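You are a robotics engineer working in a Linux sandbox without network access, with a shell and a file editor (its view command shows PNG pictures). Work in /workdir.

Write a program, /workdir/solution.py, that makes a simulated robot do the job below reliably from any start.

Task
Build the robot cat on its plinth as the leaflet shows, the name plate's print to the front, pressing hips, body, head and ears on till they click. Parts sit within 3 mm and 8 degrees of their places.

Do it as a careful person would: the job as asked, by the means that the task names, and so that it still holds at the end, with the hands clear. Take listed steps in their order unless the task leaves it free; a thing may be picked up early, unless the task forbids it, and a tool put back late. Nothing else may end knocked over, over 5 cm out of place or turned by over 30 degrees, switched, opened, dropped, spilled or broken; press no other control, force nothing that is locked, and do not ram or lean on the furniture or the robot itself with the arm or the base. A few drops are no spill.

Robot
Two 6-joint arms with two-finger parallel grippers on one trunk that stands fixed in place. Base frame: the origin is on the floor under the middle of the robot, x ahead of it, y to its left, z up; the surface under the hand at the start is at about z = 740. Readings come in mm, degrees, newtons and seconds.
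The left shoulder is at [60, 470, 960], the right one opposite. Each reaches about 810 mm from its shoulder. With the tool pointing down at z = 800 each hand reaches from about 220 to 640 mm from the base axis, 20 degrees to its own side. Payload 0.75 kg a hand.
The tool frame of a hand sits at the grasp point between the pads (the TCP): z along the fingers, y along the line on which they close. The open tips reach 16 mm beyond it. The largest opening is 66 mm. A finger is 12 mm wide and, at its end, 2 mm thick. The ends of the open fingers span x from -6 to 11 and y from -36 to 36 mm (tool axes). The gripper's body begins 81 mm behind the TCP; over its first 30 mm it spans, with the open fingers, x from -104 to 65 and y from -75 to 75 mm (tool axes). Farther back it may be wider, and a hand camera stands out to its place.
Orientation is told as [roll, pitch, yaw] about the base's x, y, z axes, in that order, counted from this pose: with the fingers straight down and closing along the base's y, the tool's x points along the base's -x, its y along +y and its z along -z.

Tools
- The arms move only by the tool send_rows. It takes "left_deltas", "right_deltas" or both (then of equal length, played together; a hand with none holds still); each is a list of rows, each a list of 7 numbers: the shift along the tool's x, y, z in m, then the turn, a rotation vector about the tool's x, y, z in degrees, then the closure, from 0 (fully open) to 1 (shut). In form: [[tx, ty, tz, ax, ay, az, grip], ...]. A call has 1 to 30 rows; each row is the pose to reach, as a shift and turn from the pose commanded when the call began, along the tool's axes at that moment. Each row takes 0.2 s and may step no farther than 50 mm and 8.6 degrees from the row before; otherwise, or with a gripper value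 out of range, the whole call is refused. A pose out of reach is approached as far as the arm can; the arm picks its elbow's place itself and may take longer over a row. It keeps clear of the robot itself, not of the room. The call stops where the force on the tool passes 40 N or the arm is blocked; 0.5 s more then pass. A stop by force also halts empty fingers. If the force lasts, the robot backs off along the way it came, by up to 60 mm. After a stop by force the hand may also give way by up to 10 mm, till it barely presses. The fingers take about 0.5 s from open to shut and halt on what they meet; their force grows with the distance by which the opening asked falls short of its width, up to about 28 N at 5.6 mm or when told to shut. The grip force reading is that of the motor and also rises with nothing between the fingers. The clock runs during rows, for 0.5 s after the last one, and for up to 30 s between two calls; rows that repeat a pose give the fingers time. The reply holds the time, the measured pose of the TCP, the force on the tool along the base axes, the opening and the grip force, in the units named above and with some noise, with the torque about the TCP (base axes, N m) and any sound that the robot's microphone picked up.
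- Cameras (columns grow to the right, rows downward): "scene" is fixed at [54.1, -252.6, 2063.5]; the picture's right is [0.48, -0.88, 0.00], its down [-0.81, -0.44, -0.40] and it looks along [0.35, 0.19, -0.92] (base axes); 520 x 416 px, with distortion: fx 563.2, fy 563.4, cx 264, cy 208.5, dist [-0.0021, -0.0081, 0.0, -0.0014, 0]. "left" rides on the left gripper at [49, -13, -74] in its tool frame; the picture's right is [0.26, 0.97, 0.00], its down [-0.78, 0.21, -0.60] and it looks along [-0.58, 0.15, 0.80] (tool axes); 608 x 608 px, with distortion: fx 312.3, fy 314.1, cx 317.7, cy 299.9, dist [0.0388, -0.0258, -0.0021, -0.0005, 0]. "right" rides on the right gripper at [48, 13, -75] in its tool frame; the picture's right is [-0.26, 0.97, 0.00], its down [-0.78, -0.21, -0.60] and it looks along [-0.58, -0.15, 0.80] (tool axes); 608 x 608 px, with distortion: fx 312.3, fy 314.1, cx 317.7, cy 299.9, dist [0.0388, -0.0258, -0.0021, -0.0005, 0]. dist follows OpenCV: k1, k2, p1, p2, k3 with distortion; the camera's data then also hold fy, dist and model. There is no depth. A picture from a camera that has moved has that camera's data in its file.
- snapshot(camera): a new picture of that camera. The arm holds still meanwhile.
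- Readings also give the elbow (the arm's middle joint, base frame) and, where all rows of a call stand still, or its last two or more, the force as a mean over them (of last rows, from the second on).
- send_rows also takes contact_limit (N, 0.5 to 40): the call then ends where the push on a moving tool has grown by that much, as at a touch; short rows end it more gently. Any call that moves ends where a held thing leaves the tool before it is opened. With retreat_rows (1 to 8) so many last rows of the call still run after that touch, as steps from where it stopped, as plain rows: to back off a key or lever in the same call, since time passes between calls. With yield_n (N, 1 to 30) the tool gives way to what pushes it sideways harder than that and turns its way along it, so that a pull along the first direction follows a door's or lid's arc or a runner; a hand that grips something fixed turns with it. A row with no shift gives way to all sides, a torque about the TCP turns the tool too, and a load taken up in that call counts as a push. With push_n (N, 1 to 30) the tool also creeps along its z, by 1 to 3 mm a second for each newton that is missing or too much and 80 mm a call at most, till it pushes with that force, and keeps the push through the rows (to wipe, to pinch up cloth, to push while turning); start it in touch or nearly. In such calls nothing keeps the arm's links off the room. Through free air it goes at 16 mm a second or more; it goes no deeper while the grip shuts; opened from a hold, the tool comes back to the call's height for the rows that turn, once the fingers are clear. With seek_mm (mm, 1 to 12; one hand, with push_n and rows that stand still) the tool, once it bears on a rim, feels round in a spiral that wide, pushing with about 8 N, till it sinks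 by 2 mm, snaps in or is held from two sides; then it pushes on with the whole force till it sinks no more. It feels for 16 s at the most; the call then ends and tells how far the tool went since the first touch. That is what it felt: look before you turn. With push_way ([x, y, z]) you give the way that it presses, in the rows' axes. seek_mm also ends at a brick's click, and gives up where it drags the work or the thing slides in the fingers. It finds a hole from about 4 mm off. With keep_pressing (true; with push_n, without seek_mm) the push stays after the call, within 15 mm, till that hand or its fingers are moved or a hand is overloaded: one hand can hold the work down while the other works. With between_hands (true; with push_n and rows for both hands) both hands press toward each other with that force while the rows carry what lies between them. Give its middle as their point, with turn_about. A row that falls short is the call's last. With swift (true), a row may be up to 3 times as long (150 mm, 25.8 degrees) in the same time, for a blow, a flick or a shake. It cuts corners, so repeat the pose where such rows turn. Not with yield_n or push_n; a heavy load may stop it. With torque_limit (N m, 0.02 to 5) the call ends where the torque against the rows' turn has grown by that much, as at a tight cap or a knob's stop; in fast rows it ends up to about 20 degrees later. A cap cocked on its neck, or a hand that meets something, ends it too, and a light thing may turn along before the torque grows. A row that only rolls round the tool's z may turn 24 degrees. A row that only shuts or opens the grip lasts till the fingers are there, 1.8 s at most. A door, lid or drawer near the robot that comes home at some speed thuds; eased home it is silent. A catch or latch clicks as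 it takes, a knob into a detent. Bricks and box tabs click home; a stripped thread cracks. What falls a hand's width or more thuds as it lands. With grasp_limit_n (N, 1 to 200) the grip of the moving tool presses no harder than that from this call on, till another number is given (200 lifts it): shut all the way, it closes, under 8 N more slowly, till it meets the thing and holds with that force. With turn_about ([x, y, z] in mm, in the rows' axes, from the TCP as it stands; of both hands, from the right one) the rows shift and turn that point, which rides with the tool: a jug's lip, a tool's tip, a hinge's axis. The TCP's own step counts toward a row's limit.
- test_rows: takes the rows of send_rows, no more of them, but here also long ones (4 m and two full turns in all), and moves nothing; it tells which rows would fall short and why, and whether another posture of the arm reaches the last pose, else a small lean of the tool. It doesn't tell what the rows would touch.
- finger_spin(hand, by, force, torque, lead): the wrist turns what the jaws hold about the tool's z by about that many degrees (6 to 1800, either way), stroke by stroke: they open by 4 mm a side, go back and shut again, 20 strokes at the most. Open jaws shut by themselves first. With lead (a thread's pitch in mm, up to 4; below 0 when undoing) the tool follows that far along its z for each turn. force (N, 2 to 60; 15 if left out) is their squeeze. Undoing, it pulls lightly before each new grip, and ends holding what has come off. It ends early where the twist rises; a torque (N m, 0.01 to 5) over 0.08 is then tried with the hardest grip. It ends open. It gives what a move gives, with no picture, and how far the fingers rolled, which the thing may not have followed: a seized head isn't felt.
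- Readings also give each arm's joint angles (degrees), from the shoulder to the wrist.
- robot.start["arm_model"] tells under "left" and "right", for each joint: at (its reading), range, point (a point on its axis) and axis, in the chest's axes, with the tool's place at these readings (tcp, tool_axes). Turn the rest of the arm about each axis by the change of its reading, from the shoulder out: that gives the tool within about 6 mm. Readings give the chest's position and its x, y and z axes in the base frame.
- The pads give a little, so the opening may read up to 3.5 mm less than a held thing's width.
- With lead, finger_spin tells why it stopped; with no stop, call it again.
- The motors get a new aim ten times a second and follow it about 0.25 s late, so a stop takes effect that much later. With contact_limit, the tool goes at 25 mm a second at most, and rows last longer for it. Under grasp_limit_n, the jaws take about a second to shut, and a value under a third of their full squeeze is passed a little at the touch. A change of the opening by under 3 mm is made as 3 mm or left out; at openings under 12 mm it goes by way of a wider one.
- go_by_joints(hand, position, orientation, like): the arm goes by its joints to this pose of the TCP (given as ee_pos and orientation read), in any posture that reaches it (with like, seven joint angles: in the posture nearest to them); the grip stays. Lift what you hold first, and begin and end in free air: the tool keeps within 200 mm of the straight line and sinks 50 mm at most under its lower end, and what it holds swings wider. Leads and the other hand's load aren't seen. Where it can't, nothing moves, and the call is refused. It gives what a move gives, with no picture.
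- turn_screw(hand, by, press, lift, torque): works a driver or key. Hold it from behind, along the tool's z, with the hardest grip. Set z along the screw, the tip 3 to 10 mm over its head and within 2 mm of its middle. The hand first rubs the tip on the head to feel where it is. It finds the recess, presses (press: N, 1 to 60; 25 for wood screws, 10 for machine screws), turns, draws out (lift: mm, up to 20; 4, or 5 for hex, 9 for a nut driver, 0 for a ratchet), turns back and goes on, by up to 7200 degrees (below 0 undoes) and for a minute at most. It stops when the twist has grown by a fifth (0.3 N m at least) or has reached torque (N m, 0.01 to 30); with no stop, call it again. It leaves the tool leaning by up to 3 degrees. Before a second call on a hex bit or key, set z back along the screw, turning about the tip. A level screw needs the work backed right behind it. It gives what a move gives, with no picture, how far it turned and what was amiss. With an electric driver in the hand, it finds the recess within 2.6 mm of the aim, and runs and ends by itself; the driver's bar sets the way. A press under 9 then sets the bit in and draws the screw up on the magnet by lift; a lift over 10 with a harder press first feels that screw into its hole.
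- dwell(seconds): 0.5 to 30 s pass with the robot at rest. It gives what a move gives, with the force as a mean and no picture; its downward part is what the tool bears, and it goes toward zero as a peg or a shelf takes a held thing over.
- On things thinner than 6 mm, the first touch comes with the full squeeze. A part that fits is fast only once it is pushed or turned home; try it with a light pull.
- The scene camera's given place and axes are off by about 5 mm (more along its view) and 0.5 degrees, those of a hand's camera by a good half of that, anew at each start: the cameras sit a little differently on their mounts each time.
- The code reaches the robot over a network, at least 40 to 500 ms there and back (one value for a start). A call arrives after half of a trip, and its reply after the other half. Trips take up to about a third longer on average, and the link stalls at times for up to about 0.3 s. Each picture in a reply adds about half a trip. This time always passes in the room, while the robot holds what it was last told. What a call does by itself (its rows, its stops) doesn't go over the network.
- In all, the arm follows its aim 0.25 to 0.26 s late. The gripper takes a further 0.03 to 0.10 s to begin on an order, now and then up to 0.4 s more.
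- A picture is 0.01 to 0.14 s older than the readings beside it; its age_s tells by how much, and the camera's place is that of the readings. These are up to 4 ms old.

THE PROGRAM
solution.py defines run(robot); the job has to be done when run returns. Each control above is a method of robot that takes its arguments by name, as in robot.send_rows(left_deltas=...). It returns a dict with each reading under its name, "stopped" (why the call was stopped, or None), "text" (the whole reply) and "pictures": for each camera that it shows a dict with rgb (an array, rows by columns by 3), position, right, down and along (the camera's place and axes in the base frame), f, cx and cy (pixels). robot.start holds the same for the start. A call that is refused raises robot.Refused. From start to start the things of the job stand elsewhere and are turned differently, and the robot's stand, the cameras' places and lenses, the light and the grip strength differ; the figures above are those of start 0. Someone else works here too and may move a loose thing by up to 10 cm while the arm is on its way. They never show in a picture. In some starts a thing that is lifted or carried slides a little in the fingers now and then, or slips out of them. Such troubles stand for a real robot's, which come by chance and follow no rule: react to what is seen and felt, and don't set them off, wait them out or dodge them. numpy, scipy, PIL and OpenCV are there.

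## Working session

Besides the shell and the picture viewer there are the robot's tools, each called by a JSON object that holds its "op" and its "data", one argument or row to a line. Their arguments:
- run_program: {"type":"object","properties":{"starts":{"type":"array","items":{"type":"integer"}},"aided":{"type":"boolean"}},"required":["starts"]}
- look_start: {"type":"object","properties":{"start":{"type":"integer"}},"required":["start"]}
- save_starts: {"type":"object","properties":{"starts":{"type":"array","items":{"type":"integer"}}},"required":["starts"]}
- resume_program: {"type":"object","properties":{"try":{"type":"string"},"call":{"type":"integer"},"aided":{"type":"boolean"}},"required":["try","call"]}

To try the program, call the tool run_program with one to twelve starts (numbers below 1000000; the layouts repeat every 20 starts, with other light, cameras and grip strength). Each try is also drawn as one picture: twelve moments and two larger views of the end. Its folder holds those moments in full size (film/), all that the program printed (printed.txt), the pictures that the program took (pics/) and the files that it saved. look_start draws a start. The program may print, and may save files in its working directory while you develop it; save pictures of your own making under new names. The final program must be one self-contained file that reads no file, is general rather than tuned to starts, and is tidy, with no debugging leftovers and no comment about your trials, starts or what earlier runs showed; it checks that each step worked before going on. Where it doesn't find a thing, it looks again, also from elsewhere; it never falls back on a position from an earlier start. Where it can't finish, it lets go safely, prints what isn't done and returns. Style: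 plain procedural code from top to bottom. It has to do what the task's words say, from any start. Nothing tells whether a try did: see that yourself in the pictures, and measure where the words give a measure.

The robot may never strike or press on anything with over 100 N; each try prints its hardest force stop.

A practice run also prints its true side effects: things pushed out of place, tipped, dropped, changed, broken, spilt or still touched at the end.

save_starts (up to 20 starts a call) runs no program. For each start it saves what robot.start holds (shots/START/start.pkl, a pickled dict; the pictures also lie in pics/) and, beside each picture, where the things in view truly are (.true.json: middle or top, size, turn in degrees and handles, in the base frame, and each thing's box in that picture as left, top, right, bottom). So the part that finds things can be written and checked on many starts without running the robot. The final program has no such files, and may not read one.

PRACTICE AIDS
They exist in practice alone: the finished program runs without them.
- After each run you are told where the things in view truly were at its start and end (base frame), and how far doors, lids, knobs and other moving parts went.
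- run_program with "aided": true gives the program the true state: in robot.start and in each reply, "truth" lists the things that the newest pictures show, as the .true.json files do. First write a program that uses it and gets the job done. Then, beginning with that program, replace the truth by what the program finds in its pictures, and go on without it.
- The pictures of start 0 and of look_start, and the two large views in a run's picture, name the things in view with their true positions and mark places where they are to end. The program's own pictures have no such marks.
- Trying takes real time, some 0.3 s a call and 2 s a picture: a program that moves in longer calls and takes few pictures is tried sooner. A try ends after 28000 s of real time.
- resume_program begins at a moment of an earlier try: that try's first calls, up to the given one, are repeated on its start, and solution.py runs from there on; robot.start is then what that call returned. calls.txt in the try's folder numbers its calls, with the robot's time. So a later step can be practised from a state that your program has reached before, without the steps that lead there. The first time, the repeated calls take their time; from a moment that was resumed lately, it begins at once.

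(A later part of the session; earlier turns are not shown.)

```bash
cd /workdir && cat src/h_finding.py src/h_looking.py
```

```text
# ---------------------------------------------------------------- finding the parts

WORK_AREA = np.stack(np.meshgrid(np.arange(220.0, 830, 4), np.arange(-600.0, 500, 4), indexing="ij"), -1)
BEFORE_LEAFLET = (WORK_AREA[..., 0] < 750) | (WORK_AREA[..., 1] < -220)


def cover(mask, view, camera, points, grow):
    """Strikes the picture of a convex solid out of a mask."""
    seen = apply(inverse(camera), points)
    if seen[:, 2].min() > 0:
        outline = cv2.convexHull(np.clip(project(view, seen), -5000, 5000).round().astype(np.int32))
        cv2.fillConvexPoly(mask.view(np.uint8), outline, 0)
        cv2.polylines(mask.view(np.uint8), [outline], True, 0, 2 * grow + 1)


def clear_of_robot(job, view):
    """The pixels of a view that the robot does not hide."""
    clear = np.pad(np.ones(np.array(view["image"].shape[:2]) - 10, bool), 5)
    for hand, arm in job["arms"].items():
        if hand == view["name"]:
            clear[-30:] = False
            for side, k in itertools.product((-1, 1), range(3)):
                cover(clear, view, eye_of(arm), finger_points(FINGER[k:k + 2], side, view["gap"]), 4 + 4 * k)
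        elif view["name"] == "scene":
            for into, half in arm_boxes(arm):
                cover(clear, view, view["pose"], apply(inverse(into), SIGNS * half), 1)
    return clear


def take_view(job, name):
    time.sleep(0.2)
    reply = job["robot"].snapshot(camera=name)
    listen(job, reply)
    picture = reply["pictures"][name]
    view = dict(name=name, image=cv2.GaussianBlur(np.asarray(picture["rgb"], np.uint8), (0, 0), 0.6), free={}, maps={},
                f=picture["f"], fy=picture["fy"], cx=picture["cx"] - 0.5, cy=picture["cy"] - 0.3, dist=picture["dist"])
    if name == "scene":
        view["pose"] = job["scene"]
    else:
        arm = job["arms"][name]
        take_reading(arm, camera_reading(picture) @ inverse(arm["mount"]))
        view.update(q=arm["q"], gap=arm["gap"], pose=tool_of(arm) @ eye_of(arm))
    view["clear"] = clear_of_robot(job, view)
    return view


def colour_map(view, colour):
    if colour not in view["maps"]:
        view["maps"][colour] = (255 * likeness(view["image"].astype(np.float32), colour)).astype(np.uint8)
    return view["maps"][colour] / np.float32(255)


def unhidden(view, others, by_plinth=False):
    """The pixels of a view in which neither the robot nor these parts show."""
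    clear = view["clear"].copy()
    for part in others:
        for solid in part["model"]["solids"]:
            if by_plinth or solid["colour"] != DARK:
                cover(clear, view, view["pose"], apply(part["pose"], solid["points"]), 1)
    return clear


def evidence(job, part, views):
    """For each pixel of each view, how much it speaks for a thing of this part's colour."""
    colour, others = part["model"]["paint"], neighbours(job, part, np.zeros(3), np.inf)
    return [(colour_map(view, colour) - 0.4) * unhidden(view, others, colour not in HUES) for view in views]


def seeds(model, views, maps, height):
    """The places over the table at which the views agree on the model's colour, best first."""
    grid = np.dstack([WORK_AREA, np.full(WORK_AREA.shape[:2], height)])
    votes = np.array([sample(shows, project(view, apply(inverse(view["pose"]), grid))) for view, shows in zip(views, maps)])
    size = np.ptp(model["dots"][:, :2], axis=0).min()
    heat = cv2.GaussianBlur(votes.sum(0) / ((votes != 0).sum(0) + 0.3), (0, 0), size / 16)
    peaks = (heat == cv2.dilate(heat, np.ones((7, 7)))) & (heat > 0.03) & BEFORE_LEAFLET
    return WORK_AREA[peaks][np.argsort(-heat[peaks])]


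def colour_score(model, poses, views, maps):
    """For each pose, the area of the model that has its colour in the views less that which has not, and all seen."""
    dots, facing = placed(poses, model["dots"]), model["facing"] @ poses[:, :3, :3].transpose(0, 2, 1)
    score, seen = np.zeros((2, len(poses)))
    for view, shows in zip(views, maps):
        area = np.maximum(facing @ unit(view["pose"][:3, 3] - dots[0, 0]), 0)
        value = sample(shows, project(view, apply(inverse(view["pose"]), dots).astype(np.float32)))
        score += (area * value).sum(1) / 0.6
        seen += (area * (value != 0)).sum(1)
    return score, seen


def views_of(views, point, most):
    """The numbers of the views that show a point best."""
    around = point + 14 * SIGNS
    worth = [sample(view["clear"], project(view, apply(inverse(view["pose"]), around))).mean() ** 2
             * view["f"] / np.linalg.norm(point - view["pose"][:3, 3]) for view in views]
    return [k for k in np.argsort(worth)[::-1][:most] if worth[k] > 0.05]


def guesses(model, lies, seed, views, maps):
    """Every way to lie and every heading near a seed, each shifted to its best place, with the scores."""
    poses = np.array([shift(*seed, 0) @ turn(2, yaw) @ lie for lie in lies for yaw in range(0, 360, 20)])
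    for stride in (8.0, 4.0, 2.0):
        moves = np.array([shift(x * stride, y * stride, 0) for x in (-1, 0, 1) for y in (-1, 0, 1)])
        scores = np.array([colour_score(model, step @ poses, views, maps)[0] for step in moves])
        poses = moves[scores.argmax(0)] @ poses
        order = np.argsort(-scores.max(0))[:max(len(poses) // 2, 8)]
        poses, scores = poses[order], scores.max(0)[order]
    return poses, scores


def item_of(part, name=None, spread=(), pose=None):
    """A part as the fit takes it: free to move by a spread under a name, or else only hiding others."""
    pose = part["pose"] if pose is None else pose
    free = {name: freedom(apply(pose, part["model"]["middle"]), spread)} if name is not None else {}
    return dict(model=part["model"], pose=pose, free=free, weight=float(name is not None))


def neighbours(job, part, point, within=220.0):
    return [other for other in job["parts"] if other is not part and other["pose"] is not None
            and np.linalg.norm(other["pose"][:3, 3] - point) < within]


def fit_part(job, part, pose, views, spread, reach=10):
    """The fitted pose of one part, the share of its edge points that the views confirm, and their number."""
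    items = [item_of(part, "part", spread, pose)] + [item_of(other) for other in neighbours(job, part, pose[:3, 3])]
    result = fit(views, items, reach)
    count = result["count"].sum()
    return result["poses"][0], result["support"].sum() / max(count, 1), count


def worth_of(fitted):
    return (fitted[1] - 0.45) * fitted[2]


def merit_of(part, fitted, views, maps):
    """How well both the edges and the colour of a fitted part agree with the views, from 0 to 1."""
    pose, share, count = fitted
    score, seen = colour_score(part["model"], pose[None], views, maps)
    return share * count / (count + 5) * max(score[0], 0) / (seen[0] + 1)


def trim_score(part, pose, views, clears):
    """How plainly the part's prints and trimmings stand out from their surroundings where this pose has them."""
    total = 0.0
    for (view, clear), (normal, outline) in itertools.product(zip(views, clears), TRIMS.get(part["kind"], ())):
        points = apply(pose, outline)
        if unit(view["pose"][:3, 3] - points.mean(0)) @ pose[:3, :3] @ normal > 0.3:
            zones = np.ones((3, *clear.shape), bool)
            for zone, grow in zip(zones, (0, 1, 3)):
                cover(zone, view, view["pose"], points, grow)
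            inner, ring = (np.log(view["image"][zone] + 12.0) @ CONTRAST.T for zone in (clear & ~zones[0], zones[1] & ~zones[2]))
            if len(inner) and len(ring):
                odd = np.linalg.norm(inner[::1 + len(inner) // 200, None] - ring, axis=2).min(1)
                total += np.sqrt(len(inner)) * np.clip((np.quantile(odd, 0.8) - 0.13) / 0.08, -1, 1)
    return total


def alike(part, pose):
    """The poses in which a part is just the same as in this one."""
    if part["kind"] != "leg":
        return [pose]
    return [pose @ flip @ turn(2, yaw) for flip in (np.eye(4), shift(0, 0, 26) @ turn(0, 180)) for yaw in range(0, 360, 15)]


def angle_between(part, A, B):
    return min(np.linalg.norm(step_to(T, B)[3:]) for T in alike(part, A))


def best_twin(job, part, pose, views, lies):
    """Among the poses in which a part's main block lies square to this one, the best fit and its lead over the rest."""
    placing = pose @ inverse(max(lies, key=lambda lie: lie[2, :3] @ pose[2, :3]))
    middle = part["model"]["solids"][0]["middle"]
    twins = [placing @ turn(2, yaw) @ lie for lie in lies for yaw in (0, 90, 180, 270)]
    fits = [fit_part(job, part, shift(*(apply(pose, middle) - apply(T, middle))[:2], 0) @ T, views, (2, 2, 0, 0, 0, 4), 7)
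            for T in twins]
    clears = [unhidden(view, neighbours(job, part, pose[:3, 3])) for view in views]
    scores = [worth_of(f) + trim_score(part, f[0], views, clears) for f in fits]
    best = fits[np.argmax(scores)]
    rivals = [score for score, f in zip(scores, fits) if angle_between(part, best[0], f[0]) > 45]
    return best, max(scores) - max(rivals, default=-np.inf)


def find(job, part, views, lies):
    """Searches the views for a part, wherever it is on the table, and tells whether it was found."""
    model, maps, found = part["model"], evidence(job, part, views), []
    height = np.mean([apply(lie, model["middle"])[2] for lie in lies])
    for seed in seeds(model, views, maps, height)[:8]:
        chosen = views_of(views, np.r_[seed, height], 5)
        near, shows = [views[k] for k in chosen], [maps[k] for k in chosen]
        poses, scores = guesses(model, lies, seed, near, shows)
        whole = len(near) * np.abs(model["facing"]).sum() / 4
        found.append((scores[0] / (colour_score(model, poses[:1], near, shows)[1][0] + 0.1 * whole + 1), poses, near, shows))
    best = (0.3, None)
    for _, poses, near, shows in sorted(found, key=lambda entry: -entry[0])[:3]:
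        pose = max((fit_part(job, part, pose, near, (3, 3, 0, 0, 0, 10)) for pose in poses[:4]), key=worth_of)[0]
        fitted = best_twin(job, part, pose, near, lies)[0]
        merit = merit_of(part, fitted, near, shows)
        DEBUG("  cand", part["kind"], fitted[0][:3, 3], round(heading(fitted[0][:, 0])), np.array([_, *fitted[1:], merit]))
        if merit > best[0]:
            best = merit, fitted[0]
    part.update(pose=best[1], plain=False)
    return part["pose"] is not None


# ---------------------------------------------------------------- the first survey

# Usual sizes of an arm's errors: joints, base, camera mount (once the fingers have been seen).
ERROR_SPREAD = np.array([2.5] * 6 + [6, 6, 4, 0.5, 0.5, 0.01] + [0.3, 0.3, 0.3, 0.1, 0.1, 0.1])
# The survey's views: ahead of and aside from the middle of the kit, swing, tilt and roll of the tool.
SURVEY = [(-120, -30, 0, 10, 0), (-110, 140, 0, 0, 60), (-70, 260, 0, 5, 20), (40, 280, 35, 30, 10),
          (110, 230, 0, 20, 90), (120, 170, 0, 42, 0), (10, 160, -40, 30, 10), (10, 0, 10, 40, -60)]


def see_fingers(arm, views):
    """Finds how the hand's camera sits from where it sees the finger tips."""
    fingers = []
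    for side in (-1, 1):
        model = make_model([(DARK, finger_points(FINGER[:2], side, views[0]["gap"]))])
        model["sharp"][:] = False
        fingers.append(dict(model=model, pose=np.eye(4), free={}, weight=1 / len(views)))
    tips = np.zeros_like(views[0]["clear"])
    tips[5:400, 5:-5] = True
    spread = np.array([3, 3, 3, 0.2, 0.2, 0.2])
    free = {"mount": freedom(arm["mount"][:3, 3], spread)}
    result = fit([dict(view, pose=arm["mount"], clear=tips, free=free) for view in views], fingers, 25)
    arm["errors"][12:] = result["x"]["mount"] * spread
    DEBUG("fingers", arm["errors"][12:], result["support"].sum() / result["count"].sum())


def pose_views(job, views, spread):
    """Poses the hands' views by their arms' errors, and lets them follow changes of those errors."""
    for view in views:
        arm = job["arms"][view["name"]]
        variants = [arm] + [dict(arm, errors=arm["errors"] + change) for change in np.diag(spread) / 100]
        cameras = [tool_at(variant, view["q"]) @ eye_of(variant) for variant in variants]
        basis = np.array([step_to(cameras[0], camera) for camera in cameras[1:]]).T * 100
        view.update(pose=cameras[0], free={view["name"]: freedom(cameras[0][:3, 3], basis)})


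def match_colours(job, arm, views):
    """Finds the arm's errors roughly: those that put the parts onto their colours in all its views."""
    rng = np.random.default_rng(0)
    parts = [part for part in job["parts"] if part["pose"] is not None]
    colours = sorted({part["model"]["paint"] for part in parts})
    dots = np.vstack([apply(part["pose"], rng.choice(part["model"]["dots"], 12)) for part in parts])
    layer = np.repeat([colours.index(part["model"]["paint"]) for part in parts], 12)
    aparts = []
    for view in views:
        blobs = [cv2.medianBlur(((colour_map(view, colour) < 0.5) | ~view["clear"]).astype(np.uint8), 5) for colour in colours]
        apart = np.minimum([cv2.distanceTransform(blob, cv2.DIST_L2, 3) for blob in blobs], 254).astype(np.uint8)
        apart[:, ~view["clear"]] = 255
        aparts.append(apart)
    shape = np.eye(9)
    for blur in (30, 22, 16, 11, 8, 6, 4, 3, 3):
        pose_views(job, views, ERROR_SPREAD)
        tries = rng.multivariate_normal(np.zeros(9), shape, 1500).astype(np.float32)
        worth, score = np.r_[np.exp(-np.arange(255.0) / blur), 0.6], -0.5 * (tries ** 2).sum(1)
        for view, apart in zip(views, aparts):
            pivot, basis = view["free"][view["name"]]
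            pixels = np.array([project(view, apply(inverse(motion(step, pivot) @ view["pose"]), dots))
                               for step in [np.zeros(6)] + list(basis.T[:9] / 10)], np.float32)
            at = np.clip(pixels[0] + np.tensordot(tries, 10 * (pixels[1:] - pixels[0]), 1) + 0.5, 0, apart.shape[1] - 1)
            score = score + worth[apart[layer, at[..., 1].astype(int), at[..., 0].astype(int)]].sum(1)
        best = tries[np.argsort(-score)[:60]]
        arm["errors"][:9] += best.mean(0) * ERROR_SPREAD[:9]
        shape = 1.3 * np.cov(best.T) + 1e-4 * np.eye(9)
    DEBUG("colours", arm["errors"][:9])


def adjust(job, views, scene, parts, reach):
    """Fits both arms' errors, the scene camera and the parts' places to all views at once."""
    pose_views(job, views, ERROR_SPREAD)
    scene["free"] = {"scene": freedom(scene["pose"][:3, 3], (8, 8, 12, 0.5, 0.5, 0.5))}
    items = [item_of(part, number, (4, 4, 0, 0, 0, 6)) for number, part in enumerate(parts)]
    result = fit(views + [scene], items, reach)
    for hand, arm in job["arms"].items():
        arm["errors"] += result["x"][hand] * ERROR_SPREAD
    common = np.mean([arm["errors"][6:8] for arm in job["arms"].values()], 0)
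    for arm in job["arms"].values():
        arm["errors"][6:8] -= common
    for part, pose in zip(parts, result["poses"]):
        part["pose"] = shift(*-common, 0) @ pose
    job["scene"] = scene["pose"] = shift(*-common, 0) @ result["cameras"][-1]
    pose_views(job, views, ERROR_SPREAD)
    for view in views + [scene]:
        view["free"] = {}
    shares = result["support"].sum(1) / np.maximum(result["count"].sum(1), 1)
    DEBUG("adjust", shares)
    return min(np.median([share for share, view in zip(shares, views) if view["name"] == hand]) for hand in HANDS)


def viewpoint(arm, target, swing_by, tilt, roll, distance):
    """A tool pose from which the camera sees a target, leaning more than asked where the reach demands it."""
    side = SIDE[arm["hand"]]
    azimuth = heading(target - SHOULDER[arm["hand"]])
    for more in range(0, 50, 5):
        T = pointing(target, azimuth + side * swing_by * (1 - more / 50), min(tilt + more, 55), side * roll)
        T = T @ shift(25, 0, -distance / np.sqrt(-T[2, 2]))
        q = joints_to(arm, T)
        if in_range(q) and q[2] > 32:
            return T
    return None


def look_round(job, arm, middle):
    """Pictures of the arm's side of the table, in postures as different as can be."""
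    views = []
    for ahead, aside, swing_by, tilt, roll in SURVEY:
        target = np.array([middle[0] + ahead, middle[1] + SIDE[arm["hand"]] * aside, TABLE + 20])
        goal = viewpoint(arm, target, swing_by, tilt, roll, 175)
        if goal is not None:
            travel(job, arm, goal, 38)
            views.append(take_view(job, arm["hand"]))
    park(job, arm)
    return views


def find_all(job, views, colours):
    for part in job["parts"]:
        part["pose"] = None
    for part in job["parts"]:
        if part["model"]["paint"] in colours:
            find(job, part, views, RESTS[part["kind"]][:1])
    return [part for part in job["parts"] if part["pose"] is not None]


def survey(job):
    """Finds the parts, and from them what is amiss in the arms' readings. Returns the views."""
    scene, views = take_view(job, "scene"), []
    parts = find_all(job, [scene], [DARK, *HUES])
    if len(parts) < 4:
        raise RuntimeError("the kit is not seen on the table")
    middle = np.mean([part["pose"][:2, 3] for part in parts], 0)
    for arm in job["arms"].values():
        arm["errors"][:] = 0
        own = look_round(job, arm, middle + 15 * job["setbacks"] * (-1) ** job["setbacks"])
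        see_fingers(arm, own[:4])
        for view in own:
            view["clear"] = clear_of_robot(job, view)
        match_colours(job, arm, own)
        views += own
    for reach in (16, 10):
        adjust(job, views, scene, parts, reach)
    parts = find_all(job, views + [scene], [DARK, WHITE, GREY, *HUES])
    if len(parts) < 8 or min(adjust(job, views, scene, parts, 7) for _ in range(2)) < 0.7:
        raise RuntimeError("the hands' pictures do not agree with each other")
    job["surveyed"] = True
    return views + [scene]


# ---------------------------------------------------------------- looking again

SIGHTS = np.array([pointing((0, 0, 0), azimuth, tilt, roll) for azimuth in range(0, 360, 20)
                   for tilt in (5, 20, 35, 50, 65, 80) for roll in range(0, 360, 20)])
SWEEP = [(330, 330), (600, 300), (610, 90), (350, 130), (350, -130), (610, -110), (660, -300), (600, -480), (370, -400)]
PLAIN = 25.0


def look_at(job, point, way, distance):
    """A picture of a point, from as near to a direction as either hand's camera gets; in a list, empty where none does."""
    boxes, costs, tools = obstacles(job), [], []
    lines = placed(shift(*point) @ SIGHTS, np.outer(np.arange(60, distance, 15), -UP))
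    astray = np.degrees(np.arccos(np.clip(-SIGHTS[:, :3, 2] @ unit(way), -1, 1))) + 90 * (room_at(lines, 0, boxes) < 8)
    for arm in job["arms"].values():
        tools.append(shift(*point) @ SIGHTS @ shift(0, 0, -distance) @ turn(0, -12) @ inverse(eye_of(arm)))
        q = joints_to(arm, tools[-1])
        free = in_range(q) & (q[:, 2] > 38) & (q[:, 4] > 20) & (tools[-1][:, 2, 2] < -0.3)
        free[free] = room_of(arm, tools[-1][free], WIDEST, boxes) > 28
        costs.append(np.where(free, astray + np.abs(q - arm["q"]).sum(1) / 20, np.inf))
    hand, k = divmod(np.argmin(costs), len(SIGHTS))
    if np.isinf(costs[hand][k]):
        return []
    arm = job["arms"][HANDS[hand]]
    park(job, job["arms"][OTHER[arm["hand"]]])
    if arm["grip"]:
        set_gap(job, arm, WIDEST)
    travel(job, arm, tools[hand][k])
    return [take_view(job, arm["hand"])]


def middle_of(part):
    return apply(part["pose"], part["model"]["middle"])


def inspect(job, part, views, lies):
    """Looks at a part from more and more sides till it is plain which way round it lies."""
    near = [views[k] for k in views_of(views, middle_of(part), 5)]
    sides = [side for side in np.vstack([-part["pose"][:3, :3].T, part["pose"][:3, :3].T])[[1, 4, 0, 3, 2, 5]] if side[2] > -0.8]
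    for side in [None] + sides:
        near += [] if side is None else look_at(job, middle_of(part), side + 0.8 * UP, 160)
        fitted, lead = best_twin(job, part, part["pose"], near, lies)
        part["pose"] = fitted[0]
        DEBUG("inspect", part["kind"], len(near), np.array([*fitted[1:], lead]))
        if lead > PLAIN:
            break
    part["plain"] = True


def stack_of(job):
    return [part for part in job["parts"] if part["seat"] is not None]


def move_stack(job, pose):
    for part in stack_of(job):
        part["pose"] = pose @ part["seat"]


def confirm(job, part, pose, views, spread):
    """Whether the views show a part at about this pose, which it then takes on."""
    near = [views[k] for k in views_of(views, apply(pose, part["model"]["middle"]), 5)]
    fitted = fit_part(job, part, pose, near, spread)
    merit = merit_of(part, fitted, near, evidence(job, part, near))
    DEBUG("  confirm", part["kind"], step_to(pose, fitted[0]), np.array([*fitted[1:], merit]))
    if fitted[1] < 0.6 or merit < 0.3 and fitted[1] < 0.8:
        return False
    part["pose"] = fitted[0]
    return True


def look_again(job):
    """Looks over the whole table, and searches for the parts that are not where they were. Returns the views."""
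    views, plinth = [take_view(job, "scene")], job["plinth"]
    way = UP + 0.3 * turn(2, 120 * job["setbacks"] + 60)[:3, 0]
    for spot in SWEEP:
        views += look_at(job, np.r_[spot, TABLE], way, 290)
    if confirm(job, plinth, plinth["pose"], views, (3, 3, 0, 0, 0, 3)):
        move_stack(job, plinth["pose"])
    else:
        twin = dict(plinth)
        if not find(dict(job, parts=[part for part in job["parts"] if part["seat"] is None]), twin, views, RESTS["plinth"][:1]):
            raise RuntimeError("the plinth is not found")
        move_stack(job, twin["pose"])
    for part in job["parts"]:
        if part["seat"] is None and part["pose"] is not None and not confirm(job, part, part["pose"], views, (3, 3, 0, 0, 0, 5)):
            part["pose"] = None
    for part in job["parts"]:
        if part["pose"] is None and find(job, part, views, RESTS[part["kind"]]):
            inspect(job, part, views, RESTS[part["kind"]])


def take_stock(job):
    """Finds out where everything is."""
    for arm in job["arms"].values():
        fix_command(job, arm)
        park(job, arm)
    if not job["surveyed"]:
        views = survey(job)
        for part in job["parts"]:
            if part["pose"] is not None:
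                inspect(job, part, views, RESTS[part["kind"]][:1])
        if all(part["pose"] is not None for part in job["parts"]):
            return
    look_again(job)


def watch(job, views):
    """Raises where the views plainly show that a loose part is gone from its place."""
    for part in neighbours(job, None, np.zeros(3), np.inf):
        near = [views[k] for k in views_of(views, middle_of(part), 2)]
        if part["seat"] is None and part["alarms"] < 2:
            score, seen = colour_score(part["model"], part["pose"][None], near, evidence(job, part, near))
            if seen[0] > np.abs(part["model"]["facing"]).sum() / 10 and score[0] < -0.35 * seen[0]:
                DEBUG("watch", part["kind"], score / seen, fit_part(job, part, part["pose"], near, (2, 2, 0, 0, 0, 3), 7)[1:])
                if fit_part(job, part, part["pose"], near, (2, 2, 0, 0, 0, 3), 7)[1] < 0.5:
                    part["alarms"] += 1
                    raise RuntimeError(f"the {part['kind']} has been moved")
```

```bash
cd /workdir && cat src/i_plan.py src/j_carry.py src/k_fetch.py
```

```text
# ---------------------------------------------------------------- choosing grasps

SPARE = 11.0
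LIFT = 50.0
REGRASP_COST = 5.0


def grasp_table(holds):
    """All tool poses, in a part's frame, that pinch it at these holds, with their widths and costs."""
    rows = []
    for (point, line, width, cost), flip, angle in itertools.product(holds, (90, -90), range(0, 360, 10)):
        rows.append((shift(*point) @ square_to(line) @ turn(2, angle) @ turn(0, flip) @ shift(*-PAD), width, cost))
    return [np.array(column, float) for column in zip(*rows)]


GRASPS = {kind: grasp_table(holds) for kind, holds in HOLDS.items()}
GRASPS_A_HOLD = 72


def grasp_costs(arm, table, pose, rise, boxes):
    """How awkward each grasp is for an arm with the part at a pose; infinite where it is out of reach or in the way."""
    grasps, widths, own = table
    tools, costs = pose @ grasps, np.full(len(own), np.inf)
    low, high = joints_to(arm, tools), joints_to(arm, backed_off(tools, rise))
    k = np.nonzero(in_range(low) & in_range(high) & (tools[:, 2, 2] < -0.3) & (np.abs(tools[:, 2, 1]) < 0.7))[0]
    room = np.full(len(own), np.inf)
    for height in (0, 12, 30, 50, 76):
        if len(k):
            gaps = np.minimum(widths[k] + SPARE, WIDEST)
            room[k] = np.minimum(room[k], room_of(arm, backed_off(tools[k], height), gaps, boxes, 6.0))
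            k = k[room[k] > 1]
    tilt = np.degrees(np.arccos(np.clip(-tools[k, 2, 2], -1, 1)))
    stretch, straight_wrist = np.maximum([42, 28] - np.minimum(low[k], high[k])[:, [2, 4]], 0).T
    costs[k] = (own[k] + (tilt / 30) ** 2 + (6 - room[k]) ** 2 / 12 + (stretch / 12) ** 2 + (straight_wrist / 12) ** 2
                + (low[k, 5] / 130) ** 2)
    return costs


def cost_table(job, part, table, poses, rise, boxes):
    """The costs of all grasps of both arms, a row for each pose."""
    costs = [grasp_costs(arm, table, pose, rise, boxes + boxes_of(part["model"], pose))
             for pose in poses for arm in job["arms"].values()]
    return np.reshape(costs, (len(poses), 2 * len(table[0])))


def grasp_of(job, table, column):
    hand, k = divmod(column, len(table[0]))
    return dict(arm=job["arms"][HANDS[hand]], grasp=table[0][k], width=table[1][k])


def spare_poses(job, part, lies):
    """Poses for a part at clear places near it: two places that are handy for each arm, and one that both reach."""
    grid = WORK_AREA[::4, ::4].reshape(-1, 2)
    points = np.c_[grid, np.full(len(grid), TABLE + 8)][:, None]
    size = np.linalg.norm(part["model"]["points"] - part["model"]["middle"], axis=1).max()
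    room = room_at(points, size, obstacles(job, [part])[1:] + job["reserved"], 60.0)
    reaches = [np.linalg.norm(grid - SHOULDER[hand][:2], axis=1) for hand in HANDS]
    spots = []
    for reach in reaches + reaches + [np.maximum(*reaches) - 60]:
        cost = (60 - room) / 12 + np.linalg.norm(grid - part["pose"][:2, 3], axis=1) / 100 + ((reach - 440) / 90) ** 2
        cost[(room < 12) | (reach > 600)] = np.inf
        for spot in spots:
            cost[np.linalg.norm(grid - spot, axis=1) < 60] = np.inf
        if np.isfinite(cost.min()):
            spots.append(grid[cost.argmin()])
    return [shift(*spot, 0) @ turn(2, yaw) @ lie for spot in spots for lie in lies for yaw in range(0, 360, 30)]


def plan_carry(job, part, goals, rise):
    """The first carry on the best way to take a part to one of the goals, by way of the table if need be."""
    table, boxes = GRASPS[part["kind"]], obstacles(job, [part])
    starts, ends = alike(part, part["pose"]), list(goals)
    taking, leaving = cost_table(job, part, table, starts, LIFT, boxes), 2 * cost_table(job, part, table, ends, rise, boxes)
    if not (np.isfinite(taking).any() and np.isfinite(leaving).any()):
        return dict(cost=np.inf)
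    if (taking.min(0) + leaving.min(0)).min() > taking.min() + leaving.min() + REGRASP_COST:
        lies = RESTS[part["kind"]][:1 if max(pose[2, 2] for pose in starts) > 0.95 else None]
        stops = spare_poses(job, part, lies)
        between, direct = cost_table(job, part, table, stops, LIFT, boxes), leaving
        for _ in range(4):
            onward = (between + leaving.min(0)).min(1, keepdims=True) + REGRASP_COST
            leaving = np.vstack([direct, between + onward])
        ends += stops
    totals = taking.min(0) + leaving.min(0) + np.repeat(part["tries"], GRASPS_A_HOLD)
    best = totals.argmin()
    part["tries"][best // GRASPS_A_HOLD] += 1
    end = leaving[:, best].argmin()
    return dict(grasp_of(job, table, best), cost=totals[best], start=starts[taking[:, best].argmin()], end=ends[end],
                final=end < len(goals))


def pinches(part):
    """Grasps of each piece of a part from all round. It may turn in them, so they serve only to pull it."""
    holds = []
    for solid, yaw in itertools.product(part["model"]["solids"], range(0, 180, 15)):
        line = turn(2, yaw)[:3, 0] @ part["pose"][:3, :3]
        width = np.ptp(solid["points"] @ line)
        aside = np.linalg.norm(part["pose"][:2, :3] @ (solid["middle"] - part["model"]["middle"]))
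        if width < WIDEST - 7 and solid["colour"] == part["model"]["paint"]:
            holds.append((solid["middle"] + 2 * part["pose"][2, :3], line, width, aside / 10))
    return grasp_table(holds)


def plan_pull(job, part):
    """How to slide a part that is too far off for a good grasp toward an arm, or None."""
    table, boxes, start = pinches(part), obstacles(job, [part]), part["pose"]
    costs = cost_table(job, part, table, [start], LIFT, boxes)[0]
    for column in [k for k in np.argsort(costs)[:12] if np.isfinite(costs[k])]:
        pull = grasp_of(job, table, column)
        home = SHOULDER[pull["arm"]["hand"]] - start[:3, 3]
        points = np.vstack([part["model"]["dots"], apply(pull["grasp"], PROBES + PROBE_WAYS * (pull["width"] + SPARE))])
        ways = sorted(itertools.product((70, 50, 30), range(-60, 61, 15)), key=lambda w: -w[0] * np.cos(np.radians(w[1])))
        for length, aside in ways if np.hypot(*home[:2]) > 560 else []:
            poses = np.array([shift(*turn(2, heading(home) + aside)[:3, 0] * far) @ start for far in range(10, length + 1, 10)])
            if room_at(placed(poses, points), 0, boxes[1:]).min() > 6 and in_range(joints_to(pull["arm"], poses @ pull["grasp"])).all():
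                return dict(pull, start=start, end=poses[-1])
    return None


# ---------------------------------------------------------------- picking up and setting down

def see_held(job, arm, view):
    """Measures how the part sits in the fingers, where it may have slid or turned, and tells whether it is seen there."""
    part, tool = arm["part"], tool_of(arm)
    across, down = tool[:3, 1], backed_off(tool, -1.0)[:3, 3] - tool[:3, 3]
    axes = np.kron(np.eye(2), np.array([np.cross(across, down), across, down]).T)
    best = (None, -1.0, 0)
    for spread, angles in (([0.7, 0.4, 2.5, 0.7, 1.2, 0.7], [0]), ([3, 0.5, 3, 1.5, 6, 1.5], range(-180, 180, 15))):
        starts = [motion(np.r_[down * far, across * angle], apply(tool, PAD)) @ part["pose"]
                  for far in (0, 5, 11) for angle in angles]
        fitted = max((fit_part(job, part, start, [view], axes * spread, 20) for start in starts), key=worth_of)
        best = fitted if fitted[1] > best[1] + 0.12 else best
        if best[1] > 0.68:
            break
    pose, share, count = best
    DEBUG("held", part["kind"], step_to(arm["hold"], inverse(tool) @ pose), np.array([share, count, arm["gap"]]), "SLID" * (len(angles) > 1), "pic", view["id"])
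    if share < 0.55 or count < 15:
        return False
    part["pose"], arm["hold"] = pose, inverse(tool) @ pose
    return True


def check_hold(job, carry, view):
    arm = carry["arm"]
    if not see_held(job, arm, view):
        raise RuntimeError(f"the {arm['part']['kind']} is not seen in the fingers")
    slid = step_to(carry["grasp"] @ shift(*PAD), inverse(arm["hold"]) @ shift(*PAD))
    if np.linalg.norm(slid[:3]) > 8 or np.linalg.norm(slid[3:]) > 10:
        raise RuntimeError(f"the {arm['part']['kind']} has slid in the fingers")


def see_lying(job, part, view, turns=(0,)):
    """Measures from close by where a part lies, which may have turned by one of these angles."""
    fits = [fit_part(job, part, motion([0, 0, 0, 0, 0, yaw], middle_of(part)) @ part["pose"], [view], (3, 3, 0, 0, 0, 5), 20)
            for yaw in turns]
    pose, share, count = max(fits, key=worth_of)
    DEBUG("lying", part["kind"], step_to(part["pose"], pose)[[0, 1, 5]], round(share, 2), count, "pic", view["id"])
    if share < 0.55 or count < 15:
        raise RuntimeError(f"the {part['kind']} is not where it was")
    part["pose"] = pose


def grasp_part(job, part, carry):
    """Brings the fingers round a part and shuts them."""
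    arm, grasp = carry["arm"], carry["grasp"]
    part["pose"] = carry["start"]
    park(job, job["arms"][OTHER[arm["hand"]]])
    set_gap(job, arm, carry["width"] + SPARE)
    above = way_out(arm, part["pose"] @ grasp, boxes_of(part["model"], part["pose"]), LIFT - 2)[-1]
    travel(job, arm, tool_at(arm, above))
    views = [take_view(job, "scene"), take_view(job, arm["hand"])]
    see_lying(job, part, views[1])
    watch(job, views)
    goal = part["pose"] @ grasp
    settle(job, arm, backed_off(goal, LIFT - 2), 3.0)
    miss = settle(job, arm, goal, 1.5)
    DEBUG("at grasp", step_to(goal, tool_of(arm)))
    if miss > 4:
        raise RuntimeError(f"the fingers do not get round the {part['kind']}")
    set_gap(job, arm, 0)
    DEBUG("shut", step_to(goal, tool_of(arm)), "gap", arm["gap"], "of", carry["width"])
    off = step_to(np.eye(4), inverse(tool_of(arm)) @ goal) * [1, 0, 1, 0, 1, 0]
    arm.update(part=part, hold=motion(off, np.zeros(3)) @ inverse(grasp), origin=part["pose"])
    if arm["gap"] < EMPTY:
        raise RuntimeError(f"the fingers missed the {part['kind']}")


def pick_up(job, part, carry):
    arm = carry["arm"]
    grasp_part(job, part, carry)
    if not -5 < arm["gap"] - carry["width"] < 2.5:
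        raise RuntimeError(f"the {part['kind']} sits askew in the fingers")
    arm["aloft"] = True
    move(job, arm, backed_off(tool_of(arm), LIFT - 2))
    check_hold(job, carry, take_view(job, arm["hand"]))


def let_go(job, arm):
    """Opens the fingers and draws them back into free air."""
    if arm["part"]:
        bear_down(job, arm, 1.0)
        arm.update(part=None, aloft=False)
        set_gap(job, arm, arm["gap"] + SPARE + 1)
    follow(job, arm, way_out(arm, tool_of(arm), obstacles(job), 36))


def set_down(job, arm, pose):
    part = arm["part"]
    travel(job, arm, shift(0, 0, LIFT - 15) @ pose @ inverse(arm["hold"]))
    see_held(job, arm, take_view(job, arm["hand"]))
    goal = pose @ inverse(arm["hold"])
    move(job, arm, shift(0, 0, 6) @ goal)
    move(job, arm, goal, 3.0, -2.0 * UP)
    DEBUG("set down", step_to(goal, tool_of(arm)))
    let_go(job, arm)
    part["pose"] = pose
    see_lying(job, part, take_view(job, arm["hand"]))


def put_back(job, arm):
    """Sets the carried part down at a clear place, in whichever way suits how it sits in the fingers."""
    part = arm["part"]
    follow(job, arm, way_out(arm, tool_of(arm), obstacles(job, [part]), 0))
    poses = spare_poses(job, part, RESTS[part["kind"]]) + [arm["origin"]]
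    table = [inverse(arm["hold"])[None], np.array([arm["gap"] + 1]), np.zeros(1)]
    costs = [grasp_costs(arm, table, pose, LIFT, obstacles(job, [part]))[0] + 10 * (pose[2, 2] < 0.95) for pose in poses]
    set_down(job, arm, poses[np.argmin(costs)] if np.isfinite(min(costs)) else arm["origin"])


def free_hands(job):
    """Leaves both hands empty and in free air."""
    for arm in job["arms"].values():
        if arm["aloft"]:
            put_back(job, arm)
        elif arm["part"] or room_along(arm, [arm["q"]], obstacles(job))[0] < 30:
            let_go(job, arm)


# ---------------------------------------------------------------- bringing things within reach

WORKPLACE = shift(390, 0, TABLE) @ turn(2, -90)


def slide(job, part, pull):
    """Slides a part over the table, and sees where it has got to."""
    arm = pull["arm"]
    grasp_part(job, part, pull)
    start = part["pose"]
    move(job, arm, pull["end"] @ inverse(start) @ tool_of(arm), 10.0, np.zeros(3))
    DEBUG("slid", step_to(pull["end"], part["pose"]), arm["gap"])
    let_go(job, arm)
    part["pose"] = motion(step_to(start, part["pose"]) * [1, 1, 0, 0, 0, 1], start[:3, 3]) @ start
    see_lying(job, part, take_view(job, arm["hand"]), (0,) if part is job["plinth"] else range(-75, 76, 15))


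def clear_space(job, boxes, keep):
    """Moves the loose parts that stand in these boxes elsewhere, and tells whether there were any."""
    inside = [part for part in neighbours(job, keep, np.zeros(3), np.inf) if part["seat"] is None
              and room_at(apply(part["pose"], part["model"]["points"])[None], 0, boxes)[0] < 0]
    job["reserved"] = boxes
    for part in sorted(inside, key=lambda part: part["pose"][0, 3]):
        carry = take(job, part, spare_poses(job, part, RESTS[part["kind"]][:1]), LIFT)
        set_down(job, carry["arm"], carry["end"])
    job["reserved"] = []
    return bool(inside)


def bring_in_reach(job, part):
    """Pulls a part that no good grasp reaches nearer, or else clears the way to it."""
    pull = plan_pull(job, part)
    if pull:
        DEBUG("PULL", part["kind"], pull["arm"]["hand"], step_to(pull["start"], pull["end"])[:2])
        return slide(job, part, pull)
    home = min((SHOULDER[hand] - part["pose"][:3, 3] for hand in HANDS), key=np.linalg.norm)
    lane = shift(*part["pose"][:2, 3], TABLE) @ turn(2, heading(home))
    for half in (40, 70, 100):
        if not job["reserved"] and clear_space(job, [box(lane, (-half / 2, -half, 0), (100 + half, half, 100))], part):
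            return
    raise RuntimeError(f"the {part['kind']} cannot be grasped where it lies")


def take(job, part, goals, rise):
    """Gets a part into a hand in such a way that it can go to one of the goals, and returns that carry."""
    for _ in range(10):
        carry = plan_carry(job, part, goals, rise)
        if np.isinf(carry["cost"]):
            bring_in_reach(job, part)
            continue
        DEBUG("TAKE", part["kind"], carry["arm"]["hand"], carry["width"], [round(np.degrees(np.arccos(-(carry[k] @ carry["grasp"])[2, 2]*.99999))) for k in ("start", "end")], round(carry["cost"], 1), carry["final"])
        pick_up(job, part, carry)
        if carry["final"]:
            return carry
        set_down(job, carry["arm"], carry["end"])
    raise RuntimeError(f"no good grasp of the {part['kind']} was found")


def place_plinth(job):
    """Slides the plinth, stroke by stroke, to where both arms reach all round the cat."""
    plinth, table = job["plinth"], GRASPS["plinth"]
    for _ in range(10):
        start = plinth["pose"]
        way = step_to(start, WORKPLACE)
        left = max(np.linalg.norm(way[:2]), 2.5 * abs(way[5]))
        if left < 20:
            return
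        poses = [motion(way * share, start[:3, 3]) @ start for share in np.linspace(min(40 / left, 1), 1, 5)]
        clear_space(job, [box(pose, (-90, -80, 0), (90, 80, 40)) for pose in poses], plinth)
        end = motion(way * min(75 / left, 1 + 8 / left), start[:3, 3]) @ start
        costs = cost_table(job, plinth, table, [start, end], LIFT, obstacles(job, [plinth])).sum(0)
        if np.isinf(costs.min()):
            raise RuntimeError("the plinth cannot be grasped")
        DEBUG("STROKE", way[[0, 1, 5]], costs.min())
        slide(job, plinth, dict(grasp_of(job, table, costs.argmin()), start=start, end=end))
    raise RuntimeError("the plinth does not come along")
```

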